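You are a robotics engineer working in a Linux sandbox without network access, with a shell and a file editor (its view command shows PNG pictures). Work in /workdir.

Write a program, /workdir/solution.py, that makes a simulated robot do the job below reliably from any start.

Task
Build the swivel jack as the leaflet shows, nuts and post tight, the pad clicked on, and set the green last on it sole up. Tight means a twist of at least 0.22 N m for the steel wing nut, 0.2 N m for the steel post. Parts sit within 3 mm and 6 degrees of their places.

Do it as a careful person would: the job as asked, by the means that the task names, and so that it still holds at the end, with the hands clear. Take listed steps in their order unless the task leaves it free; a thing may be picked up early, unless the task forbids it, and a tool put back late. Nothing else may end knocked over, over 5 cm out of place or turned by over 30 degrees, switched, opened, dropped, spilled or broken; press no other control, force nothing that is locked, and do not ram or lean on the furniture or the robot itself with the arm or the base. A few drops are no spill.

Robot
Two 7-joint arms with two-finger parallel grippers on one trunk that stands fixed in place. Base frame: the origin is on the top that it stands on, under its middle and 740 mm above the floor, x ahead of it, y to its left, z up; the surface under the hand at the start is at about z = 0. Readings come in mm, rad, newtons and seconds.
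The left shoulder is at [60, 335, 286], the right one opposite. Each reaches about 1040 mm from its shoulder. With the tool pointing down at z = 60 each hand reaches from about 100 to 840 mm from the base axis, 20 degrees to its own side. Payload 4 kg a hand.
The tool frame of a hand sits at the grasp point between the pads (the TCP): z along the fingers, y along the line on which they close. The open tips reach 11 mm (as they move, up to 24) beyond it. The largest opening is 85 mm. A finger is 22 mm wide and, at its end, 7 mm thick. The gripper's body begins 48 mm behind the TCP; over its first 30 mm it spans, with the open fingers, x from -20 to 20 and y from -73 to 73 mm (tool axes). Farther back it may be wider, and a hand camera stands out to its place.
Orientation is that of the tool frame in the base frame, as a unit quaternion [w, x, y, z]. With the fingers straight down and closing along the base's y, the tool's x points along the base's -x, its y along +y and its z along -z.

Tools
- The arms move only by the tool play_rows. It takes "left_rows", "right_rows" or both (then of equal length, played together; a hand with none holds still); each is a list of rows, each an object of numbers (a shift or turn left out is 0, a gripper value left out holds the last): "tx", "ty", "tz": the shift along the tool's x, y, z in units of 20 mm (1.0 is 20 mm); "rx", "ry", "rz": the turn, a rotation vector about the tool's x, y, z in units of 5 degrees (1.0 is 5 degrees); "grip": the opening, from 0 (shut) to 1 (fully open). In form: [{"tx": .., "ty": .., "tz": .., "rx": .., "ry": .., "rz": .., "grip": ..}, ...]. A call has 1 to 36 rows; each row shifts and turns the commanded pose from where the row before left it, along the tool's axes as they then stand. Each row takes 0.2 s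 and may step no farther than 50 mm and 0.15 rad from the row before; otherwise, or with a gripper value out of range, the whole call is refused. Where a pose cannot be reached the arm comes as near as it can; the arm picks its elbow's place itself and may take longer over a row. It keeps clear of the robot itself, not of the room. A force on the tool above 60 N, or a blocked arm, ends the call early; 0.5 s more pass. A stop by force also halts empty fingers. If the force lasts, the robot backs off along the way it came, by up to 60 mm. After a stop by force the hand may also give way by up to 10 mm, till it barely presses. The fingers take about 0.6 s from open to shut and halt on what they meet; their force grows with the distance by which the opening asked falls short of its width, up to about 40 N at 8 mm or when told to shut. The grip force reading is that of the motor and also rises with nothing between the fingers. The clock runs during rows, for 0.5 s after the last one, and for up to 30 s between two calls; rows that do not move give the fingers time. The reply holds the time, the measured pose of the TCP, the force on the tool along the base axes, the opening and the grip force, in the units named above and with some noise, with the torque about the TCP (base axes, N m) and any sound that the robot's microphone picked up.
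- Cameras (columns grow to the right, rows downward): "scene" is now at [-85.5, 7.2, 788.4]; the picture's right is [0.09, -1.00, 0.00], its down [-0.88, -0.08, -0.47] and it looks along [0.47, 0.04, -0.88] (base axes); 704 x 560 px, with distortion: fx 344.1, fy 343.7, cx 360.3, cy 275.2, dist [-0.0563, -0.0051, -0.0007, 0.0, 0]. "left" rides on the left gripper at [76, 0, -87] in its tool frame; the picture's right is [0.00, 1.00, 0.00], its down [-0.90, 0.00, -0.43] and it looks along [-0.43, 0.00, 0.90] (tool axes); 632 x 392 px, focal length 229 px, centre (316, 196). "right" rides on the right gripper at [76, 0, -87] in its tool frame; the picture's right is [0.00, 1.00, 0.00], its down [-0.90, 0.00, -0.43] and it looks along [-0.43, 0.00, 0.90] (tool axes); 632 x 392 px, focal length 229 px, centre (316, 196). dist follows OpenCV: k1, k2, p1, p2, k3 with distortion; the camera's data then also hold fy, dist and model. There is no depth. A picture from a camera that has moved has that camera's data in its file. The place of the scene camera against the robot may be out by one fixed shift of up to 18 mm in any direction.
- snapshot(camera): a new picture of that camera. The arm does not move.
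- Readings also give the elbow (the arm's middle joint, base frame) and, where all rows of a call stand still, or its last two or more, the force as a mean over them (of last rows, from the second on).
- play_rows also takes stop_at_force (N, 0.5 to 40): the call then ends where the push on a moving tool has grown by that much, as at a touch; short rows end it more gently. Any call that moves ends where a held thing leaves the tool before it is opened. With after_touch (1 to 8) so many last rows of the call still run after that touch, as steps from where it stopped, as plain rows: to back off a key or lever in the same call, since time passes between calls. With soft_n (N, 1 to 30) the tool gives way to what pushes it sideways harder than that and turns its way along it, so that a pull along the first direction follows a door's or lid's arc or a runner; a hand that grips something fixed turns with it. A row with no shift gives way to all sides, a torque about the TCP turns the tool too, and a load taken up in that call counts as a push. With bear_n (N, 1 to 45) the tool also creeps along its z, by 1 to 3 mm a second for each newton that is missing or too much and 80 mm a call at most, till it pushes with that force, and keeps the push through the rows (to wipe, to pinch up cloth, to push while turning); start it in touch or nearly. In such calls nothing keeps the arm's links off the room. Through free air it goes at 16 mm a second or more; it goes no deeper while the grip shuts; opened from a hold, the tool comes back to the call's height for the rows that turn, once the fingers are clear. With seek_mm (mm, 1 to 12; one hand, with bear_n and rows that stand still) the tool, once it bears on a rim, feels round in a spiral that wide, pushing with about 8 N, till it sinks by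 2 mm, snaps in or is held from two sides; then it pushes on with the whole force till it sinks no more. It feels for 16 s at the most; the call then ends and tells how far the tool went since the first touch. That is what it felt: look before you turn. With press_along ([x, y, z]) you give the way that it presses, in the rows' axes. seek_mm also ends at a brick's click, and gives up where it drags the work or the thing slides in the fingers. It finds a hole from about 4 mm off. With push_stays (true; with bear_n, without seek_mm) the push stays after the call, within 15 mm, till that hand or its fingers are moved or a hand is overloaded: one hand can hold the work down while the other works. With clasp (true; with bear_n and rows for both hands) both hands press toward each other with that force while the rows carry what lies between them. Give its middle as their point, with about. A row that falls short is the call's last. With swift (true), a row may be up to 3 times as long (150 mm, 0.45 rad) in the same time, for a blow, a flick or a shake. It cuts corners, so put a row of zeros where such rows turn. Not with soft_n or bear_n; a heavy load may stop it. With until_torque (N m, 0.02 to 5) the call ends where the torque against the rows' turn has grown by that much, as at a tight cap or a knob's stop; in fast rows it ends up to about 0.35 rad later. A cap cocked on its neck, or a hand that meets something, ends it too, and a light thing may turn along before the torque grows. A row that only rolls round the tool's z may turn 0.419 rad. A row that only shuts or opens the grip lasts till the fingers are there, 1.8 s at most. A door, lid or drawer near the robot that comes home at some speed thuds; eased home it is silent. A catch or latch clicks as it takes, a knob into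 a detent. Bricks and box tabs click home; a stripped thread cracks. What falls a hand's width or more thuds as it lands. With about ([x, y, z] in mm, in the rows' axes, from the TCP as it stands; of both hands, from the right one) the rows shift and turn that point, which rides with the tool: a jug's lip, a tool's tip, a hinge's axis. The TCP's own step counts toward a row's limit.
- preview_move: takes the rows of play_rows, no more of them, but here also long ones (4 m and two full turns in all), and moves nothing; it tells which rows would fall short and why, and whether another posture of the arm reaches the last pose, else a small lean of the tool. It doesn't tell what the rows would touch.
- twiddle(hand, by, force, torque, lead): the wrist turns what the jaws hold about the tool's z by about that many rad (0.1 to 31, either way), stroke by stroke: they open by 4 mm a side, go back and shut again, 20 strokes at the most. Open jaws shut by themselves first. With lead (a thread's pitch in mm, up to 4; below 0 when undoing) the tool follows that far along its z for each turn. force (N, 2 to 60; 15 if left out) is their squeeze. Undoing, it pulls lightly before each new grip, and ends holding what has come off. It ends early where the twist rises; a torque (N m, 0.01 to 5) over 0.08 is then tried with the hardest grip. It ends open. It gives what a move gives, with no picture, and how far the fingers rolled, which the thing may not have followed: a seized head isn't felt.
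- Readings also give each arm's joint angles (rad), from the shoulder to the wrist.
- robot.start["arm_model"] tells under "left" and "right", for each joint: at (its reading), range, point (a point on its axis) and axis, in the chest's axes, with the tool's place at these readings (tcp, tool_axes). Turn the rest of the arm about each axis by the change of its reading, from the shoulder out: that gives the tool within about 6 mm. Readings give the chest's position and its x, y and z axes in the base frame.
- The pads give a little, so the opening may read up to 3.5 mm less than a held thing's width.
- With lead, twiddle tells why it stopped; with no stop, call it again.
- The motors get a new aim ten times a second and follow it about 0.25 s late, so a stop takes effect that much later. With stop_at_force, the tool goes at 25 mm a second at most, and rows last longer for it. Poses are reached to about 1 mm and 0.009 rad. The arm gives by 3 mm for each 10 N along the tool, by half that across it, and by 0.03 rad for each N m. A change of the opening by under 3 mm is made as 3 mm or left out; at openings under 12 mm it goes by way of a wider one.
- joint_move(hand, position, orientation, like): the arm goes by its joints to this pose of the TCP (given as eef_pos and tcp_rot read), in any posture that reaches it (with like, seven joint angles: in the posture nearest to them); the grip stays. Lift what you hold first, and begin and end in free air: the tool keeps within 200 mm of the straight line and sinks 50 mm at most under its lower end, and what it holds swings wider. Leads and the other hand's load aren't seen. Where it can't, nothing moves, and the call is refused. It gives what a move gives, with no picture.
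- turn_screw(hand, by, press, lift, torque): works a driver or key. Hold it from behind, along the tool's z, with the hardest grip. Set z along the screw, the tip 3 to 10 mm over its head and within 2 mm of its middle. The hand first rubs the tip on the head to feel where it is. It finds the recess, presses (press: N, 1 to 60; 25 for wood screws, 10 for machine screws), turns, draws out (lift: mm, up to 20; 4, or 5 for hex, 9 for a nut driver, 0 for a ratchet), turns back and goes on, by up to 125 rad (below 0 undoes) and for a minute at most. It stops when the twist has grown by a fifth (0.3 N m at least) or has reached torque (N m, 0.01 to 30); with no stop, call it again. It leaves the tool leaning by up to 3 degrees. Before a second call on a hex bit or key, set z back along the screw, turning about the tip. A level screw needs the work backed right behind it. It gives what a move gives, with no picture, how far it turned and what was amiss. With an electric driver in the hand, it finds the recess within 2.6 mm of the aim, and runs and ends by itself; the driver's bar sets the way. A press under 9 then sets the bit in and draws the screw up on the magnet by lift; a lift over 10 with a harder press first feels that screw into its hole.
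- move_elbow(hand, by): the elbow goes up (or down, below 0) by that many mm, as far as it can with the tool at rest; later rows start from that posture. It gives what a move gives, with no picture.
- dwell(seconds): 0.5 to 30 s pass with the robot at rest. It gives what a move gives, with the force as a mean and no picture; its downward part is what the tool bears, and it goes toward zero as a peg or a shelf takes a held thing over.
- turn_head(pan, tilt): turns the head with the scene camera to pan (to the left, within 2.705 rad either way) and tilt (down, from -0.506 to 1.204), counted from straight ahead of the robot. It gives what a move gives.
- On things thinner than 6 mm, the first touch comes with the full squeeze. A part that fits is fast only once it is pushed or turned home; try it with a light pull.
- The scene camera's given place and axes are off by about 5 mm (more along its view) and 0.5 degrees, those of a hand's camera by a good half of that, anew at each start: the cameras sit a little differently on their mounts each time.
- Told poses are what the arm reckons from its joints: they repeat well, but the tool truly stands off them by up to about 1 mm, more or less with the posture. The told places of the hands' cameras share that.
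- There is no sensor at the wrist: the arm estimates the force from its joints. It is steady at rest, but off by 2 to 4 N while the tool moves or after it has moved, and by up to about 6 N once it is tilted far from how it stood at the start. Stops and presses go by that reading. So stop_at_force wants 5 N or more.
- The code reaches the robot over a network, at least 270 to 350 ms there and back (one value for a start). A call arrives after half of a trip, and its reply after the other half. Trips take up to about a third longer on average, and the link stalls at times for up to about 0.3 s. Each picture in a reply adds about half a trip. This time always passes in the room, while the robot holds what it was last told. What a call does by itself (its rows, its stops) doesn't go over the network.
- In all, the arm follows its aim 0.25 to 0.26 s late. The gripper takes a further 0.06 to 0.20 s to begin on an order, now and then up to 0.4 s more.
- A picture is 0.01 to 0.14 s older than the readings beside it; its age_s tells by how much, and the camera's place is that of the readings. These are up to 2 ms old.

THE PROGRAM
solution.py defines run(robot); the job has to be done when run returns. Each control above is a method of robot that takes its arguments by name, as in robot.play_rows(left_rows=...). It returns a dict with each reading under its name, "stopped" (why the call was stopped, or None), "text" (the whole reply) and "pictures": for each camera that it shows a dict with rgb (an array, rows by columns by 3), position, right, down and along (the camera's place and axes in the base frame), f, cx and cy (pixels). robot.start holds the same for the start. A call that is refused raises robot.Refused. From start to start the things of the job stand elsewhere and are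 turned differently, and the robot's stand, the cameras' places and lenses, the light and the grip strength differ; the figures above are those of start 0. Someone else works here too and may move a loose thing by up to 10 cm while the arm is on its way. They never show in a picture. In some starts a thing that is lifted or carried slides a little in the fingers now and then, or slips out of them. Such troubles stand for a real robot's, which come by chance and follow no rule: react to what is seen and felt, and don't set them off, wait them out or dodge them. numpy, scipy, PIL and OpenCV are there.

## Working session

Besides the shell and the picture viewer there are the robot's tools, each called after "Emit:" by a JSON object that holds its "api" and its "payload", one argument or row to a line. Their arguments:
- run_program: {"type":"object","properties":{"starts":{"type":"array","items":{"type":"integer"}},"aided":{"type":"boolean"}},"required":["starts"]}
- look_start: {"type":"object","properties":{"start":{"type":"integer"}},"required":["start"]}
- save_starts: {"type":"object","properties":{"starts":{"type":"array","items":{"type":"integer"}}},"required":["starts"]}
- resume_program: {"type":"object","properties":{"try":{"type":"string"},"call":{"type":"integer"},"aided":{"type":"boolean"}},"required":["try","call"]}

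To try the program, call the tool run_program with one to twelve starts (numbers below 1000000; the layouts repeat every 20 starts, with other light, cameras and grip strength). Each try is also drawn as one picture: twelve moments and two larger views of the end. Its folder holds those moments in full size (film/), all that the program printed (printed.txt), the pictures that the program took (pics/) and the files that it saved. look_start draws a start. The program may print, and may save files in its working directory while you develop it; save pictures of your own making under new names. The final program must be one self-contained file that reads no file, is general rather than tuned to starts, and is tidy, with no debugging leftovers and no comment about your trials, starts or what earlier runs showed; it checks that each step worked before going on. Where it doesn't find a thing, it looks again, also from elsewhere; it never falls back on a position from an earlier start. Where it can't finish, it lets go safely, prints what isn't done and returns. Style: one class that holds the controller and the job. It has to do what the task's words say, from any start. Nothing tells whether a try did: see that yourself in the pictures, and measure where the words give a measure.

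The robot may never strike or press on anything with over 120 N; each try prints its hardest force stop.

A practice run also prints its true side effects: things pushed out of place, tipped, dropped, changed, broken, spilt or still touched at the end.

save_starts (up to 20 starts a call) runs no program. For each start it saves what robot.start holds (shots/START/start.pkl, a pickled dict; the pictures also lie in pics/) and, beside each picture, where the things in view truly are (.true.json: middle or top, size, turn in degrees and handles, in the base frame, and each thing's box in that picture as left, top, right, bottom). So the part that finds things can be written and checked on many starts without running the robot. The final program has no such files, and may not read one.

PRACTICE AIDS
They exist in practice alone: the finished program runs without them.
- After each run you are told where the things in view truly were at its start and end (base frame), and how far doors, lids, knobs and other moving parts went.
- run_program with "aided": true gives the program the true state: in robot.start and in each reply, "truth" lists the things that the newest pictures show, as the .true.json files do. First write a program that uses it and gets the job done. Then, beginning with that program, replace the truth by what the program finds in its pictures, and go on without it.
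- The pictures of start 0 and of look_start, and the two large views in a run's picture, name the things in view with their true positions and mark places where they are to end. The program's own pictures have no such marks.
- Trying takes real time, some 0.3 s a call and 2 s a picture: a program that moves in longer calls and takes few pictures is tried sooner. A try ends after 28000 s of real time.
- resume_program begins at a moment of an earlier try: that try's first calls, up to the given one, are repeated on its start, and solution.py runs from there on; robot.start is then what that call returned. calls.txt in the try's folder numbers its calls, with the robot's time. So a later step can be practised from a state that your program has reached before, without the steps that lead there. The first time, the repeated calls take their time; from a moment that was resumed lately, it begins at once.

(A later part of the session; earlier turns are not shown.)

```bash
cd /workdir && cat src/i_put.py
```

```text
    def descend(self, hand, goal, opening):
        """Comes straight down to the goal with the fingers at that opening, unless they meet something."""
        start = self.aimed[hand]
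        above, near = drawn_up(goal, start[2, 3] - goal[2, 3] - 5), drawn_up(goal, 40)
        way = between(start, above, 5, 4) + between(above, near, 5) + between(near, goal, 5)
        self.follow(hand, way, opening, stop_at_force=9)

    def press_wings(self, hand, nut):
        """Tips a wing nut from its hub, on which it would roll over in the grip, onto both of its wings."""
        T = self.aliases(nut)[0]
        outward = unit(T[:3, 2] * (1, 1, 0))
        spot = apply(T, (0, 1.8, 17)) + 11 * outward + finger_tip(22) * UP
        ends = [shifted(pointing_down(heading(outward) + turn), spot) for turn in (0, 180)]
        for end in sorted(ends, key=lambda end: abs(winding(hand, end))):
            over, near, touch = (shifted(end, z * UP - 4 * outward) for z in (45, 14, 5))
            if self.fits_at(hand, end, 22, self.obstacles(nut)) and self.travel(hand, over, [end], 22):
                self.follow(hand, between(self.aimed[hand], near, 5) + between(near, touch, 2) + between(touch, end, 2),
                            stop_at_force=9)
                self.rise(hand, 40, 10)
                nut.T, nut.views = T, []
                return True
        return False

    def take(self, thing, plan):
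        """Grips the thing as planned, looks how it sits in the fingers and lifts it. False if they do not find it."""
        hand = plan.hand
        self.descend(hand, plan.at, plan.opening)
        if self.height_over(hand, plan.at) < 3:
            slip = apply(inverse(self.tool(hand)), plan.at[:3, 3]) * (1, 0, 1)
            self.set_opening(hand, 0)
            if -5 < self.width(hand) - plan.width < 3:
                view, tool, planned = self.look(hand), self.tool(hand), shifted(inverse(plan.grip), slip)
                seen = inverse(tool) @ fit(thing.shape, tool @ planned, [view], (1.5, 1, 0.3, 0.2, 1, 0.3),
                                           (6, 4, 3, 2, 2), axes=tool[:3, :3])
                if plan.pinpointed and (np.array(gap(seen, planned)) < (2.5, 4)).all():
                    seen = shifted(planned, (0, (seen - planned)[1, 3], 0))
                thing.grip = plan.grip
                self.note_held(hand, thing, seen, view)
                self.lift(hand, 40)
                return self.holding(hand)
            self.set_opening(hand, plan.opening)
        self.shun(hand, plan.at)
        self.rise(hand, 60)
        return False

    def note_held(self, hand, thing, in_hand, view):
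        thing.hand, thing.in_hand, thing.width, self.held[hand] = hand, in_hand, self.width(hand), thing
        thing.seems = self.seeming(hand, in_hand, view, (5, 4, 3, 2, 2))[1]

    def gripping(self, hand):
        return self.held[hand] is not None and abs(self.width(hand) - self.held[hand].width) < 4

    def holding(self, hand):
        """Whether the hand still holds its thing as it took it. One that has fallen is forgotten, to be found anew."""
        thing = self.held[hand]
        if thing and not self.gripping(hand):
            self.set_opening(hand, 0)
            if self.width(hand) < 2:
                thing.T, thing.hand, self.held[hand] = self.tool(hand) @ thing.in_hand, None, None
                self.forget(thing)
        return self.gripping(hand)

    def carried(self):
        return [(thing.shape, self.tool(hand) @ thing.in_hand) for hand, thing in self.held.items() if thing]

    def seeming(self, hand, start, view, reaches):
        """The edge support and the pose in the hand that best fits the view, if the thing is free to slide."""
        shape, tool = self.held[hand].shape, self.tool(hand)
        T = fit(shape, tool @ start, [view], (5, 1, 5, 0.2, 8, 0.3), reaches, axes=tool[:3, :3])
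        return edge_support(shape, T, [view]), inverse(tool) @ T

    def regard(self, hand, view):
        """Follows the held thing if the view shows that it has slid in the fingers since it was last seen."""
        thing = self.held[hand]
        support, seems = self.seeming(hand, thing.seems, view, (3, 2, 2))
        rival, elsewhere = self.seeming(hand, thing.seems, view, (14, 10, 7, 5, 4, 3, 2, 2))
        if rival > 0.05 + 1.2 * support:
            seems = elsewhere
        before, after = (apply(T, thing.shape.corners) for T in (thing.seems, seems))
        if np.linalg.norm(np.cross(unit(before - CAMERA), after - before), axis=1).mean() > 0.9:
            thing.in_hand, thing.seems = seems @ inverse(thing.seems) @ thing.in_hand, seems

    def move_bed(self, T):
        self.bed.T = T
        for thing in self.things:
            if thing.built and thing is not self.bed:
                thing.T = T @ thing.on_bed

    def refit_bed(self, view):
        """Measures the bed again in a new view. False if it is not there."""
        others = self.obstacles(self.bed) + self.carried()
        level = pose((*self.bed.T[:2, 3], BED_LEVEL), (0, 0, heading(self.bed.T[:3, 0])))
        T = fit(BED, level, [view], (1.5, 1.5, 0.3, 0.01, 0.01, 0.3), (5, 3, 2, 2), others)
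        if edge_support(BED, T, [view], others) < 0.3:
            far = fit(BED, level, [view], (15, 15, 0.3, 0.01, 0.01, 10), (24, 18, 12, 8, 5, 3, 2, 2), others)
            T = max((T, far), key=lambda T: edge_support(BED, T, [view], others) - 0.06 * (T is far))
        self.move_bed(T)
        return edge_support(BED, T, [view], others) > 0.2

    def refit(self, view, thing):
        """Measures a built part again where it sits on the bed. The swivel arm may have swung round."""
        if thing is self.bed:
            return
        shape, others, T = thing.shape, self.in_front_of(thing), self.bed.T @ thing.on_bed
        if thing.name == "swivel arm" and edge_support(shape, T, [view], others) < 0.2:
            T = T @ spin(max(range(-60, 61), key=lambda turn: edge_support(shape, T @ spin(turn), [view], others)
                             - 0.08 * bool(turn)))
        thing.T = fit(shape, T, [view], (0.4, 0.4, 0.02, 0.01, 0.01, 0.5), (3, 2, 2), others)
        thing.on_bed = inverse(self.bed.T) @ thing.T

    def in_front_of(self, thing):
        return self.carried() + (self.obstacles(thing) if self.knows(thing) else [])

    def find_bed_again(self, hand):
        view = self.look_at(hand, self.bed.T[:3, 3], distance=330)
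        T = self.find_bed(view) if view and not self.refit_bed(view) else None
        if T is not None:
            self.move_bed(T @ spin(180 * (gap(T, self.bed.T)[1] > 90)))

    def sight(self, hand, place, goal):
        """Measures the held thing and what it goes onto with the hand's own camera. False if the bed has moved off."""
        view, base = self.look(hand), place.on
        self.regard(hand, view)
        if not self.refit_bed(view):
            self.find_bed_again(hand)
            return False
        self.refit(view, base)
        if place.fine and slant_of(goal) < 15:
            forward = unit(self.tool(hand)[:3, 0] * (1, 1, 0))
            T, share = self.pinpoint(hand, base.shape, base.T, view, lambda: self.in_front_of(base))
            base.T = shifted(T, -(share @ forward) * forward)
        return True

    def aim(self, hand, place, seat):
        """Looks at the held thing over its place. Returns the tool's pose that seats it, or None."""
        thing = self.held[hand]
        goal = seat @ inverse(thing.in_hand)
        over = self.hover(hand, goal, place.entry + 36)
        if not self.travel(hand, over, [goal, *rolled(goal, place.sweep, 60)]) or not self.holding(hand):
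            return None
        if not place.on:
            return goal
        if not place.sight(hand, place, goal) or not self.holding(hand):
            return None
        exact = place.seats()[0]
        turn = yaw_between(exact, self.tool(hand) @ thing.in_hand)
        if place.keyed:
            turn = place.keyed * round(turn / place.keyed)
        return pose(exact[:3, 3], (spin(turn) @ exact)[:3, :3]) @ inverse(thing.in_hand)

    def lower(self, hand, goal, entry, end, force):
        """Lowers the held thing until the tool is `end` above the goal or meets something."""
        if not self.glide(hand, shifted(goal, (entry + 3) * UP), 12):
            off = 0.5 * (goal - self.tool(hand))[:3, 3] * (1, 1, 0)
            inside, last = (shifted(goal, off + z * UP) for z in (max(entry - 4, end), end))
            self.follow(hand, between(self.aimed[hand], inside, 1.2) + between(inside, last, 5), stop_at_force=force)

    def height_over(self, hand, goal):
        return self.tool(hand)[2, 3] - goal[2, 3]

    def press(self, hand, force, **options):
        """Pushes straight down with that force."""
        return self.follow(hand, [self.aimed[hand]] * 3, bear_n=force,
                           press_along=(-self.aimed[hand][2, :3]).tolist(), **options)

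    def slide_in(self, hand, place, goal):
        """Slides the held thing onto its shaft or into its hole, feeling for it if need be."""
        self.lower(hand, goal, place.entry, -0.7, 9)
        nearly = min(place.nearly, place.entry / 2)
        for width in (4, 6):
            if self.height_over(hand, goal) > nearly and self.holding(hand):
                self.rise(hand, 2)
                self.press(hand, 14, seek_mm=width)
        return self.height_over(hand, goal) < nearly and self.holding(hand)

    def ease_on(self, hand, place, goal):
        """Lowers a long thing onto its pin without feeling for it, since a push would swing it round in the fingers."""
        self.lower(hand, goal, place.entry, -0.7, 8)
        return self.height_over(hand, goal) < place.nearly and self.holding(hand)

    def start_in(self, hand, place, goal):
        """Starts the held thing in its hole or on its stud, from where it slides down by itself.

        Where it meets the rim it is lifted and tried a little aside, mostly along the camera's line of sight.
        """
        axes, sunk = spin(heading(goal[:3, 1]))[:3, [1, 0]], place.entry - 5
        for aside in [(x, 0) for x in (0, 1.6, -1.6, 3.2, -3.2)] + [*product((0.8, -0.8), (1.4, -1.4)), (0, 0)]:
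            spot = shifted(goal, axes @ aside)
            self.lower(hand, spot, place.entry, place.drop, 6)
            if not self.holding(hand):
                break
            if self.height_over(hand, spot) < sunk:
                return True
            sunk = max(sunk, self.height_over(hand, spot) - 2.5)
            self.rise(hand, place.entry + 6 - (self.aimed[hand] - spot)[2, 3])
        return False

    def set_down(self, hand, place, goal):
        self.lower(hand, goal, place.drop + 2, -0.7 if finger_under(goal) else max(-0.5, place.drop - 2), 12)
        return self.holding(hand)

    def holds_fast(self, hand):
        """Whether the held thing withstands a light pull."""
        start = self.tool(hand)
        for _ in range(5):
            if self.force(hand)[2] > -7 and self.height_over(hand, start) < 3.5:
                self.rise(hand, 2)
        fast = self.force(hand)[2] <= -7 and self.holding(hand)
        self.rise(hand, GIVE * self.force(hand)[2] - self.height_over(hand, start))
        return fast

    def twist(self, hand):
        """The torque that the fingers were holding, found by opening them."""
        before = self.reading[hand + "_moment"][2]
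        self.set_opening(hand, self.held[hand].width + 8)
        return before - self.reading[hand + "_moment"][2]

    def stroke(self, hand):
        """How far the tool can roll on from here, if it is then to roll back by half a turn; 0 if not at all."""
        start = self.aimed[hand]
        return next((angle for angle in (180, 165, 195, 150, 210, 120, 90, 60) if self.in_reach(
            hand, [start, *rolled(start, angle, 45), *rolled(start @ spin(angle), -180, 45)])), 0)

    def regrip(self, hand, thread):
        """Opens, rolls back by half a turn and grips again. Returns how far the next stroke can go, if at all."""
        start = pose(thread.at, upright(self.aimed[hand])[:3, :3])
        if self.follow(hand, [self.aimed[hand], start, *rolled(start, -180)], self.held[hand].width + 8):
            return 0
        self.raise_elbow(hand, 130)
        if np.linalg.norm(self.tool(hand)[:3, 3] - thread.at) > 1.8:
            self.aimed[hand] = self.tool(hand)
            self.glide(hand, pose(thread.at, self.aimed[hand][:3, :3]))
        self.set_opening(hand, 0)
        return self.stroke(hand)

    def wind(self, hand, thread, angle, step, **options):
        """Turns the gripped thing clockwise along its thread. Returns the part of the angle that is left."""
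        first = self.tool(hand)
        self.follow(hand, rolled(self.aimed[hand], angle, step), **options)
        done = (90 - yaw_between(first, self.tool(hand))) % 360 - 90
        thread.depth -= LEAD * done / 360
        if done > 140:
            thread.at[:2] += 0.4 * ((first + self.tool(hand))[:2, 3] / 2 - thread.at[:2])
        return angle - done

    def screw_on(self, hand, place, goal):
        """Starts the held thing on its thread, unless it is on it already, and tightens it."""
        thing, angle = self.held[hand], place.sweep
        hold = thing.shape.holds[0]
        thing.grip = pose((hold.frame[2, 3] - hold.depth + finger_tip(hold.width)) * UP, thing.grip[:3, :3])
        thread = Record(at=(goal @ thing.in_hand)[:3, 3] + (thing.grip[2, 3] + place.drop) * UP, depth=0)
        if self.height_over(hand, goal) > place.entry + 10:
            self.lower(hand, goal, place.entry, 0, 7)
        else:
            angle = self.stroke(hand)
            if self.holds_fast(hand):
                return self.tighten(hand, thread, angle)
        for _ in range(3):
            if not (angle and self.holding(hand) and self.height_over(hand, goal) < place.entry + 4):
                break
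            turning = rolled(self.aimed[hand] @ thing.in_hand, -angle, 10)
            self.follow(hand, [T @ inverse(thing.in_hand) for T in turning], bear_n=5)
            thread.depth = self.height_over(hand, goal)
            if self.gripping(hand) and self.holds_fast(hand):
                return self.tighten(hand, thread, 0)
            angle = self.gripping(hand) and self.regrip(hand, thread)
        if self.held[hand] and not self.gripping(hand):
            self.let_go(hand, 50)
        return False

    def tighten(self, hand, thread, left):
        """Runs the thing down its thread in half turns, slowly at the end, until it withstands the twist."""
        for _ in range(24):
            left = left if left > 10 else self.regrip(hand, thread)
            if not left or not self.gripping(hand):
                break
            close = thread.depth < 3
            left = self.wind(hand, thread, left, 5 if close else 23, until_torque=0.4 if close else 0.7)
            if self.gripping(hand) and (left > 10 or self.reading["stopped"]):
                left, thread.depth = left - 4 + self.wind(hand, thread, 4, 2), 0
< truncated lines 281-377 >
...f.aimed[hand]
        if self.glide(hand, shifted(start, by * UP), 5, stop_at_force=14):
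            if self.holding(hand) and self.height_over(hand, start) < 10:
                self.glide(hand, start, 5)
                self.let_go(hand, 30)
            self.rise(hand, by, 5)

    def seated(self, thing, hand, T):
        """Looks, if need be from another side, whether the thing sits at T, and if so counts it as built."""
        shape, thing.on_bed = thing.shape, inverse(self.bed.T) @ T
        for again in (False, True):
            view = self.look_at(hand, T[:3, 3], distance=200 + shape.radius) if again else self.look(hand)
            if view is not None:
                thing.built = True
                self.refit_bed(view)
                self.refit(view, thing)
                support = edge_support(shape, thing.T, [view], self.obstacles(thing))
                thing.built = support > (0.24 if thing.name == "washer" else 0.17) and shows_colour(shape, thing.T, view)
                if thing.built:
                    return True
        return False

    def complete(self, hand, place, goal):
        """Fixes the held thing in its place, lets go and checks it. If that fails, the hand may still hold it."""
        thing = self.held[hand]
        seat = goal @ thing.in_hand
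        if not place.fix(hand, place, goal):
            self.lift(hand, place.entry + 15)
            return False
        turn = spin(yaw_between(goal, self.tool(hand)))
        self.let_go(hand, place.entry - place.drop + 45)
        return not place.on or place.finish(thing, hand, pose(seat[:3, 3], (turn @ seat)[:3, :3]))

    def deliver(self, hand, seat, place):
        """Takes the held thing to the place and puts it there, from another side if the first does not serve."""
        thing = self.held[hand]
        for _ in range(place.tries):
            goal = self.aim(hand, place, seat)
            if goal is not None:
                seat = goal @ thing.in_hand
                if slant_of(goal) > place.slant + 5:
                    break
                if self.complete(hand, place, goal):
                    return True
                if place.fine:
                    break
            if not self.holding(hand):
                break
            grip = inverse(thing.in_hand)
            self.shun(hand, seat @ grip)
            seat = (self.landing(hand, thing, place, grip, thing.width, self.tool(hand)) or (0, seat))[1]
        return False

    def perch(self, hand, thing, place):
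        """Looks for the thing anywhere on the shaft or thread of its place. Returns its pose, or None."""
        shape, landing = thing.shape, self.landing(hand, thing, place, thing.grip, thing.width, self.tool(hand))
        if not landing or not self.travel(hand, self.hover(hand, landing[1] @ thing.grip, place.entry + 40),
                                          opening=thing.width + 18):
            return None
        view = self.look(hand)
        self.refit_bed(view)
        place.on.T = self.bed.T @ getattr(place.on, "on_bed", np.eye(4))
        others, yaws = self.obstacles(), range(0, place.keyed or shape.period or 1, 360 if place.keyed else 10)
        poses = [shifted(place.seats()[0] @ spin(yaw), z * UP) for yaw in yaws for z in range(0, place.entry + 3, 2)]
        poses = sorted(poses, key=lambda T: -edge_support(shape, T, [view], others))[:4]
        poses = [fit(shape, T, [view], (0.5, 0.5, 1.5, 3, 3, 5), (3, 2, 2), others) for T in poses]
        T = max(poses, key=lambda T: edge_support(shape, T, [view], others))
        return T if edge_support(shape, T, [view], others) > 0.24 and shows_colour(shape, T, view) else None

    def rescue(self, hand, thing, place):
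        """Goes on with a thing that has left the fingers over its place and has stayed on its shaft or thread."""
        for _ in range(3):
            if self.held[hand] or np.linalg.norm((thing.T - place.seats()[0])[:2, 3]) > 25:
                break
            self.forget(thing)
            T = self.perch(hand, thing, place)
            if T is None:
                break
            self.things.append(thing)
            seat = place.seats()[0]
            thing.T, height = T, T[2, 3] - seat[2, 3]
            seats = [seat @ spin(yaw_between(seat, T) + yaw) for yaw in range(0, 360, thing.shape.period or 15)]
            if height < 3 and not place.sweep:
                if place.finish(thing, hand, seats[0]):
                    return True
                continue
            goal = min((seat @ thing.grip for seat in seats), key=lambda goal: abs(
                winding(hand, goal) - place.sweep / 2) + 30 * strain_at(hand, goal))
            at = shifted(goal, max(height, place.drop) * UP)
            if self.go(hand, shifted(at, 40 * UP), [at]) and not self.glide(hand, at, 5, stop_at_force=9):
                self.set_opening(hand, 0)
                if abs(self.width(hand) - thing.width) < 4:
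                    self.note_held(hand, thing, inverse(thing.grip), self.look(hand))
                    if self.complete(hand, place, goal):
                        return True
                    continue
            self.set_opening(hand, thing.width + 18)
            self.rise(hand, 50)
        if thing.hand is None:
            self.forget(thing)
        return False

    def put_down(self, hand):
        """Sets what the hand holds, if anything, on a free spot of the board, about as it hangs in the hand."""
        askew, thing = not self.holding(hand), self.held[hand]
        if thing is None:
            return
        shape, erect = thing.shape, upright(self.tool(hand)) @ thing.in_hand
        rests = [self.levelled(shape, T) for T in (self.tool(hand) @ thing.in_hand, erect)]
        T = next((T for T in rests if slant_of(T @ inverse(thing.in_hand)) < 60), erect)
        if askew:  # it may hang a good deal lower than it was gripped
            self.rise(hand, 30)
            thing.in_hand = inverse(self.tool(hand)) @ T
        for spot, turn in product(self.free_spots(thing), (0, yaw_between(T, thing.T))):
            seat = self.settled(shape, pose(spot) @ spin(turn) @ pose(turn=T[:3, :3]) @ pose(-shape.middle))
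            goal = seat @ inverse(thing.in_hand)
            if clearance(shape, shifted(seat, 3 * UP), self.obstacles(), 1) > 0 and self.travel(
                    hand, self.hover(hand, goal, 25), [goal]):
                break
        lowest = apply(self.tool(hand) @ thing.in_hand, thing.shape.corners)[:, 2].min()
        self.glide(hand, shifted(self.aimed[hand], -(lowest + 30 * askew) * UP), 4, stop_at_force=7)
        self.let_go(hand, 60)

    def pinches(self, thing):
        """Ways to close the fingers on the thing's body just anyhow, as (cost, hand, the tool's pose, width)."""
        points, body = apply(thing.T, thing.shape.skin), apply(thing.T, thing.shape.solids[0].corners.mean(0))
        for yaw, lean, aside in product(range(0, 360, 15), (0, 12, -12, 28, -28), (0, 7, -7)):
            T = shifted(pointing_down(yaw, lean), body) @ pose((aside, 0, -17))
            local = apply(inverse(T), points)
            sides = np.percentile(local[np.abs(local[:, 0]) < 13, 1], (0, 100))
            T, width = T @ pose((0, sides.mean(), 0)), np.ptp(sides)
            if width < FULLY_OPEN - 10:
                tips = apply(T, box((-11, 11), (-width / 2 - 12, 0, width / 2 + 12), (finger_tip(0.7 * width),)))
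                lift = (self.floor_under(tips, 1) + 0.5 - tips[:, 2]).max()
                depth = body[2] + 3.5 - apply(T, (-aside, 0, finger_tip(width)))[2] - lift
                for hand in HANDS if depth > 1 else ():
                    at = shifted(T, lift * UP)
                    cost = width / 6 + 20 / depth + abs(lean) / 20 + abs(aside) / 8 + overwound(hand, at)
                    yield cost + strain_at(hand, at, shifted(at, 60 * UP)) + 2 * self.wariness(hand, at), hand, at, width

    def shift(self, thing):
        """Takes a thing that no proper grip serves from whichever side there is room, and lays it on a free spot."""
        options = ((hand, at, width) for cost, hand, at, width in sorted(self.pinches(thing), key=lambda way: way[0])
                   if cost < np.inf and self.fits_at(hand, at, width + 10, self.obstacles()))
        for hand, at, width in islice(options, 8):
            self.make_way(hand)
            self.shun(hand, at)
            if self.travel(hand, self.hover(hand, at, 50), [at], width + 10):
                self.descend(hand, at, width + 10)
                self.set_opening(hand, 0)
                if self.width(hand) > 2.5:
                    self.note_held(hand, thing, inverse(self.tool(hand)) @ thing.T, self.look(hand))
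                else:
                    self.empty.append(apply(thing.T, thing.shape.middle))
                self.lift(hand, 40)
                self.put_down(hand)
                return

    # ------------------------------------------------------------ places

    def place(self, seats, **more):
        """Where a part can go, and how it is put there.

        keyed: the turn between seats that are alike; 0 if any turn will do.
        entry, drop, nearly: the heights over its seat at which it first touches, is let go, and counts as down.
        slant, sweep: how far the tool may lean, and must be able to roll.
        fine: it has to be measured from two sides.
        """
        usual = dict(on=None, keyed=0, entry=0, drop=0, nearly=4.5, slant=51, sweep=0, fine=False, tries=3,
                     sight=self.sight, fix=self.slide_in, finish=self.seated)
        return Record(seats=seats, **{**usual, **more})

    def place_on(self, base, x, y, z, entry, offset=np.eye(4), **more):
        """A place over a point of a built part, z above the bed's underside, reached `entry` below first touch."""
        def seats():
            return [pose((*apply(base.T, (x, y, 0))[:2], self.bed.T[2, 3] + z), self.bed.T[:3, :3]) @ offset]
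        return self.place(seats, on=base, entry=entry, **more)

    def thread_tip(self, base, *at):
        T = base.T @ pose(at)
        return Record(name="thread", shape=THREAD_TIP, T=T, on_bed=inverse(self.bed.T) @ T)

    def free_spots(self, thing):
        """A few spots on the board with room around them for the thing and a hand, and last its own."""
        shape, others, apart = thing.shape, self.obstacles(thing)[2:], []
        spots = [apply(self.bed.T, (x, y, 0)) for x in range(-330, 331, 30) for y in range(-45, 166, 30)]
        spots = [(min(np.linalg.norm((apply(T, other.skin) - spot)[:, :2], axis=1).min() for other, T in others), spot)
                 for spot in spots if np.allclose(self.floor_under(spot + turned((shape.radius + 12, 0))), BOARD_TOP, atol=2)]
        spots.sort(key=lambda pair: np.linalg.norm(pair[1][:2] - (380, 0)) / 12 - min(pair[0], shape.radius + 55))
        for room, spot in spots:
            if len(apart) < 4 and room > shape.radius + 12 and all(np.linalg.norm(spot - other) > 80 for other in apart):
                apart.append(spot)
        return [*apart, apply(thing.T, shape.middle)]

    def leading_to(self, place, thing, poses):
        """Those of the poses from which the thing could be taken to the place with little trouble."""
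        actual, rated = thing.T, []
        for T in poses:
            thing.T = T
            rated += [(plan.cost, T) for plan in islice(self.plans(thing, place), 1)]
        thing.T = actual
        slack = 4 if thing.shape.edge_holds else 1.5  # a hand that lies low finds room at few of them
        return [T for cost, T in rated if cost < min(cost for cost, _ in rated) + slack]

    def resting_places(self, thing, place):
        """Places on the board from which the thing is easier to take: standing, about to tip upright, or lying."""
        shape, spots, now = thing.shape, self.free_spots(thing), self.aliases(thing)[0]
        hinge, fallen = spin(heading(-now[2, :3]) * bool(shape.period))[:3, 1], tilt_of(now) > 45

        def laid(turn, span, onward):
            poses = [self.settled(shape, pose(spot, (0, 0, yaw)) @ turn @ pose(-shape.middle))
                     for yaw in range(0, span, 45 if span * len(spots) > 900 else 30) for spot in spots]
            even = [T for T in poses if np.ptp([self.floor_under(apply(T, shape.skin), rim) for rim in (-5, 10)]) < 1]
            return self.leading_to(onward, thing, even or poses)
        standing = laid(np.eye(4), shape.period or 1, place) if shape.leans else []
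        for lean in shape.leans[:None if fallen else 1] if standing else ():
            seats = [self.settled(shape, T @ pose(turn=lean * hinge)) for T in standing]
            leaning = dict(drop=3, slant=67) if lean else {}
            place = self.place(seats.copy, keyed=shape.period, fix=self.set_down, **leaning)
            yield place
        if fallen:
            level = pose(turn=LYING) if tilt_of(now) > 150 else self.levelled(shape, now)
            seats = laid(spin(-heading(level[:3, 2])) @ pose(turn=level[:3, :3]), 360, place)
            if seats:
                yield self.place(seats.copy, keyed=360, drop=2, fix=self.set_down)

    def fetch(self, name, place, near):
        """Picks up a part of that name in a grip that suits the place, by way of the board if no one grip serves."""
        stuck, misses = False, 0
        for attempt in range(16):
            for hand in HANDS:
                self.put_down(hand)
            if misses == 3:  # another part may have been taken for it
                self.take_stock([view for hand in HANDS for view in self.look_around(hand, -3 * attempt)])
                misses = 0
            thing = self.loose(name, near)
            for target in chain([place], self.resting_places(thing, place)):
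                plan = self.approach(thing, target)
                if plan or not self.knows(thing):
                    break
            if plan and self.take(thing, plan):
                if target is place:
                    return thing, plan
                self.deliver(plan.hand, plan.seat, target)
                stuck, misses = False, 0
            else:
                misses += 1
                if self.knows(thing) and thing.hand is None:
                    if stuck:
                        self.shift(thing)
                    self.forget(thing)
                    stuck = not stuck
            near = apply(thing.T, thing.shape.middle)
        raise RuntimeError(f"the {name} could not be picked up")

    def fit_part(self, name, place):
        """Fetches a part of that name and puts it in its place."""
        near = None
        for _ in range(5):
            thing, plan = self.fetch(name, place, near)
            if self.deliver(plan.hand, plan.seat, place) or self.rescue(plan.hand, thing, place):
                return thing
            near = apply(thing.T, thing.shape.middle)
        raise RuntimeError(f"the {name} could not be put in its place")
```

```bash
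cd /workdir && sed -n 275,382p src/i_put.py
```

```text
            if not left or not self.gripping(hand):
                break
            close = thread.depth < 3
            left = self.wind(hand, thread, left, 5 if close else 23, until_torque=0.4 if close else 0.7)
            if self.gripping(hand) and (left > 10 or self.reading["stopped"]):
                left, thread.depth = left - 4 + self.wind(hand, thread, 4, 2), 0
                if self.twist(hand) > TIGHT:
                    return True
                self.set_opening(hand, 0)
            if not self.gripping(hand):
                break
        self.let_go(hand, 50)
        return False

    def press_hub(self, arm, hand, T):
        """Pushes the swivel arm's hub down the spindle, on which it tends to cock, with a fingertip on each side."""
        top = pose(apply(T, (-4, 0, 14 + finger_tip(21))), upright(self.aimed[hand])[:3, :3])
        self.set_opening(hand, 21)
        self.lower(hand, top, 28, -3, 12)
        for options in ({}, dict(seek_mm=3), dict(seek_mm=5)):
            if self.height_over(hand, top) > 1.5:
                self.press(hand, 25, **options)
        down = self.height_over(hand, top) < 1.5
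        self.glide(hand, shifted(top, 60 * UP), 15)
        self.set_opening(hand, FULLY_OPEN)
        return down and self.seated(arm, hand, T)

    def line_up(self, hand, T):
        """Squeezes the pad together with the equally wide saddle under it from two sides, which centres it."""
        at = pose(apply(T, (0, 0, finger_tip(36) - 3)), upright(self.aimed[hand])[:3, :3])
        self.set_opening(hand, 62)
        if not self.glide(hand, at, 5, stop_at_force=9):
            for turn in (0, np.copysign(90, winding(hand, at))):
                self.follow(hand, rolled(at, turn))
                self.set_opening(hand, 0)
                self.set_opening(hand, 62)
        self.rise(hand, 45)

    def click_on(self, pad, hand, T):
        """Presses the pad onto its peg with the shut fingertips, harder and harder until it is heard to snap."""
        height = 0
        for again in (False, True, True):
            if self.snapped:
                break
            if again:
                self.line_up(hand, T)
            top = pose(apply(T, (0, 0, 12 + finger_tip(0))), upright(self.aimed[hand])[:3, :3])
            self.set_opening(hand, 0)
            self.lower(hand, top, 9, -4, 7)
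            height = self.height_over(hand, top)
            for force in (15, 28, 45) if abs(height) < 2.5 else ():
                if not self.snapped:
                    self.press(hand, force)
                if not self.snapped and force == 45:
                    self.rise(hand, -2.5, 1)
            self.glide(hand, shifted(top, 50 * UP), 15)
            self.set_opening(hand, 50)
        return abs(height) < 2.5 and self.seated(pad, hand, T)

    def lock_arm(self, pin, hand, T):
        """Takes the index pin from above and swings the arm with it, until it sinks into the block's middle hole."""
        arm = next(thing for thing in self.things if thing.name == "swivel arm")
        home = pose((SPINDLE, 0, 36))
        grips = [(hand, pose((INDEX - SPINDLE, 0, 42 + finger_tip(18))) @ pointing_down(yaw)) for hand in HANDS for yaw in (0, 180)]
        grips.sort(key=lambda pair: strain_at(pair[0], arm.T @ pair[1]) + overwound(pair[0], arm.T @ pair[1])
                   + 0.5 * (pair[0] != hand))
        pin.T = T
        for hand, grip in grips:
            self.make_way(hand)
            if not self.travel(hand, shifted(arm.T @ grip, 55 * UP), [shifted(arm.T @ grip, -16 * UP)], FULLY_OPEN):
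                continue
            view = self.look(hand)
            self.refit_bed(view)
            self.refit(view, arm)
            swivel = yaw_between(self.bed.T, arm.T)
            arc = [self.bed.T @ home @ spin(turn) @ grip for turn in np.linspace(swivel, 0, 2 + int(abs(swivel) / 3))]
            goal = shifted(arc[-1], -16 * UP)
            self.follow(hand, between(self.aimed[hand], arc[0], 5), 45, stop_at_force=9)
            self.set_opening(hand, 0)
            if self.width(hand) > 10:
                self.follow(hand, arc[1:] + between(arc[-1], goal, 2), stop_at_force=9)
                if self.height_over(hand, goal) > 8:
                    self.press(hand, 10, seek_mm=3)
                self.set_opening(hand, 30)
            self.rise(hand, 60)
            if self.seated(pin, hand, self.bed.T @ pose((INDEX, 0, 20))):
                arm.on_bed = home
                self.move_bed(self.bed.T)
                return True
        return False

    def let_go(self, hand, rise):
        thing = self.held[hand]
        thing.T = self.settled(thing.shape, self.levelled(thing.shape, self.tool(hand) @ thing.in_hand))
        thing.hand, thing.views, self.held[hand] = None, [], None
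        self.set_opening(hand, thing.width + (5 if finger_under(self.aimed[hand]) else 9))
        if finger_under(self.aimed[hand]):
            self.glide(hand, drawn_up(self.aimed[hand], 45), 4)
        self.rise(hand, rise)

    def lift(self, hand, by):
        """Lifts what the hand holds, or lets go of it if it turns out to be stuck fast."""
        start = self.aimed[hand]
        if self.glide(hand, shifted(start, by * UP), 5, stop_at_force=14):
            if self.holding(hand) and self.height_over(hand, start) < 10:
                self.glide(hand, start, 5)
                self.let_go(hand, 30)
            self.rise(hand, by, 5)
```

```bash
cd /workdir && cat src/k_build.py src/z_run.py; cat dev/s_last.py; cat dev/s_full.py; diff src/b_kit.py src_031/b_kit.py
```

```text
    def meeting_place(self):
        """In the air between the arms, with the last on its side and its sole toward the right hand."""
        seats = [pose((450, y, 300), (-90, 0, 0)) @ spin(yaw) @ pose((45, 0, -55)) for y in (90, 20, 160) for yaw in (0, 180)]
        return self.place(lambda: seats, keyed=360, drop=50, slant=180)

    def hand_over(self, plan, place):
        """Passes the last to the other hand, which takes it by the sole. Returns the seat for that grip, or None."""
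        giver, taker, thing = plan.hand, partner(plan.hand), self.held[plan.hand]
        if not self.travel(giver, plan.seat @ inverse(thing.in_hand)) or not self.holding(giver):
            return None
        views = [self.look(giver)]
        T = fit(thing.shape, self.tool(giver) @ thing.in_hand, views, (3, 3, 3, 3, 3, 3), (8, 6, 4, 3, 2))
        options = []
        for yaw in (0, 180):
            grip = pose((-28, 0, 14), (0, 0, yaw))
            landing = self.landing(taker, thing, place, grip, WAIST, T @ grip)
            if landing:
                options.append((landing[0] + strain_at(taker, T @ grip) + overwound(taker, T @ grip), grip, landing[1]))
        if not options:
            return None
        _, grip, seat = min(options, key=lambda option: option[0])
        if not self.travel(taker, T @ grip @ pose((0, 0, -80)), [T @ grip], FULLY_OPEN):
            return None
        T = fit(thing.shape, T, [*views, self.look(taker)], (3, 3, 3, 3, 3, 3), (8, 6, 4, 3, 2))
        self.glide(taker, T @ grip, 5, stop_at_force=10)
        self.set_opening(taker, 0)
        if abs(self.width(taker) - WAIST) > 8:
            self.set_opening(taker, FULLY_OPEN)
            self.glide(taker, self.aimed[taker] @ pose((0, 0, -80)))
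            return None
        self.held[giver] = None
        self.note_held(taker, thing, inverse(self.tool(taker)) @ T, self.look(taker))
        self.set_opening(giver, FULLY_OPEN)
        self.glide(giver, self.aimed[giver] @ pose((0, 0, -70)))
        T = fit(thing.shape, T, [self.look(giver)], (3, 3, 0.7, 1.5, 1.5, 1.5), (8, 6, 4, 3, 2), axes=T[:3, :3])
        self.note_held(taker, thing, inverse(self.tool(taker)) @ T, self.look(taker))
        self.park(giver)
        return seat

    def sight_last(self, hand, place, goal):
        """The last hides the jack from its own hand's camera, so the other hand looks at both from two sides."""
        last, pin, views = self.held[hand], place.on, []
        for yaws in ([45, 55, 65], [95, 85, 105]):
            view = self.look_at(partner(hand), apply(pin.T, (0, 0, 70)), yaws, 240, (-70, -55))
            if view and self.refit_bed(view):
                self.refit(view, pin)
                view.pin = pin.T
                views.append(view)
            elif view:
                self.find_bed_again(partner(hand))
        self.make_way(hand)
        for view in views:
            view.T = shifted(view.T, (pin.T - view.pin)[:3, 3])
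        shape, tool, sole = last.shape, self.tool(hand), self.look(hand)
        others = [*self.obstacles(), (hand_shape(WAIST).in_view, tool)]
        poses = [fit(shape, tool @ pose(turn=(0, pivot, 0)) @ last.in_hand, [*views, sole], (5, 1, 5, 1, 8, 1),
                     (10, 7, 5, 4, 3, 2, 2), others, tool[:3, :3]) for pivot in (0, 6, -6, 12, -12, 20, -20)]
        T = max(poses, key=lambda T: edge_support(shape, T, views, others))
        T = fit(shape, T, views, (2, 2, 0.3, 0.01, 0.01, 0.01), (3, 2, 2), others)
        seen = edge_support(shape, T, views, others) > 0.2
        if seen:
            last.in_hand = inverse(tool) @ T
        return seen

    def rests_on_jack(self, last, hand, T):
        """Looks whether the last has stayed as it was set. It is not touched again once it has been let go."""
        view = self.look_at(hand, apply(T, last.shape.middle), distance=300) or self.look(hand)
        last.T = fit(last.shape, T, [view], (3, 3, 1.5, 1.5, 1.5, 3), (8, 6, 4, 3, 2))
        if max(gap(last.T, T)) > 6 or self.likeness(last.shape, last.T, [view], ()) < last.shape.least:
            raise RuntimeError("the last was not seen to sit on the jack")
        last.built, last.on_bed = True, inverse(self.bed.T) @ last.T
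        return True

    def set_last(self, place):
        near = None
        for _ in range(3):
            thing, plan = self.fetch("last", self.meeting_place(), near)
            seat = self.hand_over(plan, place)
            if seat is not None and self.deliver(partner(plan.hand), seat, place):
                return thing
            near = apply(thing.T, thing.shape.middle)
        raise RuntimeError("the last could not be set on the jack")

    def build(self):
        """The leaflet's steps, in its order."""
        self.survey()
        bed, screwed = self.bed, dict(slant=1, sweep=180, drop=7.5, fine=True, fix=self.screw_on)
        self.fit_part("index block", self.place_on(bed, INDEX, 0, 10, 12, keyed=180))
        foot = self.fit_part("spindle foot", self.place_on(bed, SPINDLE, 0, 10, 24, keyed=180))
        studs = [self.thread_tip(bed, SPINDLE, y, STUD_TOP) for y in (-STUD, STUD)]
        for stud in studs:
            self.fit_part("washer", self.place_on(stud, 0, 0, 20, 13, drop=6.5, fine=True, fix=self.start_in))
        for stud in studs:
            self.fit_part("wing nut", self.place_on(stud, 0, 0, 24, 9, **screwed))
        self.fit_part("bearing ring", self.place_on(foot, 0, 0, 28, 39))
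        arm = self.fit_part("swivel arm", self.place_on(foot, 0, 0, 36, 31, keyed=360, nearly=6.5, tries=4,
                                                        fix=self.ease_on, finish=self.press_hub))
        self.fit_part("collar", self.place_on(foot, 0, 0, 50, 17))
        self.fit_part("index pin", self.place_on(arm, INDEX - SPINDLE, 0, 20, 30, drop=20, fix=self.start_in,
                                                 finish=self.lock_arm))
        post = self.fit_part("post", self.place_on(self.thread_tip(foot, 0, 0, SPINDLE_TOP), 0, 0, 58, 8, **screwed))
        pin = self.fit_part("brass pin", self.place_on(post, 0, 0, 72, 14, fine=True))
        for name, z in (("sleeve", 50), ("spacer", 108), ("spacer", 118), ("saddle", 128)):
            saddle = self.fit_part(name, self.place_on(arm, ROD - SPINDLE, 0, z, 138 - z))
        self.fit_part("pad", self.place_on(saddle, 0, 0, 144, 6, fine=True, finish=self.click_on))
        sole_up = pose((-LAST_HOLE, 0, LAST_HEIGHT), (180, 0, 0))
        self.set_last(self.place_on(pin, 0, 0, 86, 28, sole_up, keyed=360, nearly=11, tries=10,
                                    sight=self.sight_last, fix=self.ease_on, finish=self.rests_on_jack))

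    def work(self):
        """Does the job as far as it can, says what is left of it, and clears the hands."""
        try:
            self.build()
            print("The jack is built and the last sits on it." + " The pad was pressed but not heard to snap." * (not self.snapped))
        except Exception as trouble:
            built = [thing.name for thing in self.built()]
            left = [name for name in KINDS if built.count(name) < 1 + (name in PAIRS)]
            print(f"Stopped because {trouble}. Not fitted: {', '.join(left)}.")
        for hand in HANDS:
            self.put_down(hand)
            self.park(hand)


def run(robot):
    JackBuilder(robot).work()
def script(J,P):
    n=layout(P); P.log("layout",n); J.survey()
    def true(name):
        J.look('scene'); r=P.rec[-1].get('truth',[]); P.log('TRUE',[(x['name'],x['centre'],x['yaw'],x['tilt']) for x in r if x['name'].endswith(name)])
    name='last'; t=J.loose(name); S=t.shape
    seats=[J.settled(S,pose(s,(0,0,yaw))@pose(turn=(55*sg,0,0))@pose(-S.middle)) for s in J.free_spots(t) for yaw in range(0,360,30) for sg in (1,-1)]
    place=J.place(seats.copy,keyed=360,drop=6,slant=95,fix=J.set_down)
    plan=J.approach(t,place); J.take(t,plan); J.deliver(plan.hand,plan.seat,place); J.park(plan.hand); true(name); P.log('===== messed',name,P.n)
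    for x,w in ((24,59),(44,46),(34,49)) if n%2 else ((44,46),(34,49),(24,59)):
        S.edge_holds=[on_edge(x,0,w,side,0) for side in (90,-90)]
        near=apply(t.T,S.middle); J.forget(t); t=J.loose(name,near)
        if tilt_of(t.T)<20: break
        for target in J.resting_places(t,J.meeting_place()):
            plan=J.approach(t,target)
            if plan: break
        P.log('===== try',x,w)
        if not plan: continue
        J.descend(plan.hand,plan.at,plan.opening); J.set_opening(plan.hand,0); t.grip=plan.grip
        J.note_held(plan.hand,t,inverse(plan.grip),J.look(plan.hand)); J.lift(plan.hand,40); true(name)
        if J.holding(plan.hand): J.deliver(plan.hand,plan.seat,target)
        J.put_down(plan.hand); J.park(plan.hand); true(name)
def script(J,P):
    P.log("layout",layout(P)); build=J.build
    def traced():
        try: build()
        except Exception: P.log(traceback.format_exc()); raise
    J.build=traced; J.work()
96,97c96,97
<         last_shape(), [across(86, 109, 45.5, -48, 0)], period=360, least=0.08, leans=(0, 28, 34),
<         tumbles=((95.4, -7.9, 0), (-95.4, -7.9, 0)), edge_holds=[on_edge(24, 0, 52, side, 0) for side in (90, -90)]),
---
>         last_shape(), [across(86, 109, 45.5, -48, 0)], period=360, least=0.08,
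>         tumbles=((95.4, -7.9, 0), (-95.4, -7.9, 0))),
101c101
<         [across(0, 14, 35.5, 64, 0)], period=360, leans=(0, 38, 44),
---
>         [across(0, 14, 35.5, 64, 0)], period=360, leans=(0, 30, 36),
128,129c128,129
<         [across(2, 26, 24, 0, 90)], period=180, reversible=True, leans=(0, 35, 37),
<         twin=LYING, edge_holds=[on_edge(0, 0, 26, side, -5) for side in (0, 180)]),
---
>         [across(2, 26, 24, 0, 90)], period=180, reversible=True, leans=(0, 27, 32),
>         twin=LYING, edge_holds=[on_edge(0, 0, 26, side, 1) for side in (0, 180)]),
```

```bash
cd /workdir && cat dev/s_block.py; cat dev/ed.py; cat dev/ev.sh dev/lq.sh
```

```text
def script(J,P):
    n=layout(P); P.log("layout",n); J.survey()
    def true(name):
        J.look('scene'); r=P.rec[-1].get('truth',[]); P.log('TRUE',[(x['name'],x['centre'],x['yaw'],x['tilt']) for x in r if x['name'].endswith(name)])
    todo=[('index block',(0,52,0),1),('last',(55,0,0),6)]
    for k,(name,turn,drop) in enumerate(todo):
        try:
            t=J.loose(name); S=t.shape; depth=S.holds[0].depth
            seats=[J.settled(S,pose(s,(0,0,yaw))@pose(turn=np.multiply(turn,sg))@pose(-S.middle)) for s in J.free_spots(t) for yaw in range(0,360,30) for sg in (1,-1)]
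            def fix(hand,place,goal):
                if name in('index block','last'): return J.set_down(hand,place,goal)
                J.lower(hand,goal,place.drop+2,place.drop-2,6); J.set_opening(hand,J.width(hand)+6)
                J.follow(hand,[J.aimed[hand]@pose((0,0,-110))],swift=True); th=J.held[hand]
                if th: th.T=goal@th.in_hand; th.hand=None; J.held[hand]=None
                raise StopIteration
            place=J.place(seats.copy,keyed=360,drop=drop,slant=95,fix=fix)
            hs,eh=S.holds,S.edge_holds
            if name=='index block': S.holds,S.edge_holds=[across(2,2.1,24,0,90)],[across(2,26,24,0,90,depth=-4)]; place.fix=J.set_down
            plan=J.approach(t,place); ok=plan and J.take(t,plan); S.holds,S.edge_holds=hs,eh
            if not ok: P.log('===== MESS FAILED',name); continue
            try: J.deliver(plan.hand,plan.seat,place)
            except StopIteration: J.rise(plan.hand,80)
            J.park(plan.hand); true(name); P.log('===== messed',name,P.n)
            near=apply(t.T,S.middle)
            J.forget(t)
            t,plan=J.fetch(name,J.meeting_place() if name=='last' else J.place_on(J.bed,20,0,30,12,keyed=KINDS[name].period),near); J.glide(plan.hand,plan.at,8); J.let_go(plan.hand,60); J.park(plan.hand); true(name); P.log('===== fetched',name,P.n)
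        except Exception: P.log(traceback.format_exc())
        for h in HANDS: J.put_down(h)
def sub(f,a,b,n=1):
    f='/workdir/'+f; s=open(f).read(); assert s.count(a)>=1,(f,a); assert n!=1 or s.count(a)==1,(f,a,s.count(a)); open(f,'w').write(s.replace(a,b))
def span(f,a,b,new):
    f='/workdir/'+f; s=open(f).read(); i=s.index(a); j=s.index(b,i) if b else len(s); open(f,'w').write(s[:i]+new+s[j:])
A,K,C,D,E,G,H,I,B=('src/'+n+'.py' for n in 'a_geo b_kit c_vis d_find e_arm g_class h_job i_put k_build'.split())
#!/bin/bash
# ev.sh run-glob : notable events with call numbers
for d in /workdir/runs/$1; do echo "-- ${d##*/}"; awk '/^#[0-9]+ /{n=$1} /take .*False|put_down|^    shift|perch|rescue|tell_sides|line_up|seated.*False|screw_on.*False|slide_in.*False|start_in.*False|ease_on.*False|press_hub.*False|take_stock|lock_arm.*False|hand_over.*-> None|sight_last False|find_bed_again|left the tool|blocked|thud|seek_mm|TRUE|MESS|REFUSED|Error/{ if ($1 ~ /^#/) {s=""; if (/left the tool/) s=s" DROP"; if (/thud/) s=s" thud"; if (/blocked/) s=s" BLOCKED"; if (/seek_mm/) s=s" seek"; printf "%s%s; ", n, s} else {l=$0; if ($1!="TRUE") gsub(/\[[^]]*\]/,"",l); gsub(/<plan[^>]*>/,"",l); gsub(/ -> None| \./,"",l); gsub(/ +/," ",l); printf "%s%s; ", n, substr(l,1,80)} }' $d/log.txt; echo; done
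#!/bin/bash
# lq.sh run from to [width] : compact log
awk -v a=$2 -v b=$3 '/^#[0-9]+ /{n=substr($1,2)+0} n>=a && n<=b' /workdir/runs/$1/log.txt | grep -vE "^    confirm.*True|pic[0-9]+$|approach.*None|^    fit_part" | sed -E 's/ (l|r)(eft|ight)_rows=/ \1/; s/ q\[[^]]*\]//; s/, /,/g; s/  +/ /g; s/ g[0-9.]+//; s/ c0//; s/ M\[[^,]*,[^,]*,([^]]*)\]/ Mz\1/; s/stopped in row ([0-9]+) \([a-z]* hand\):/r\1/; s/; the commanded pose.*//; s/stop_at_force/sf/; s/until_torque/ut/; s/the torque grew by the amount asked/TORQUE/; s/\[ /[/g; s/take <.*> ->/take ->/; s/ -?0\. -?0\. / /g' | cut -c1-${4:-170}
```

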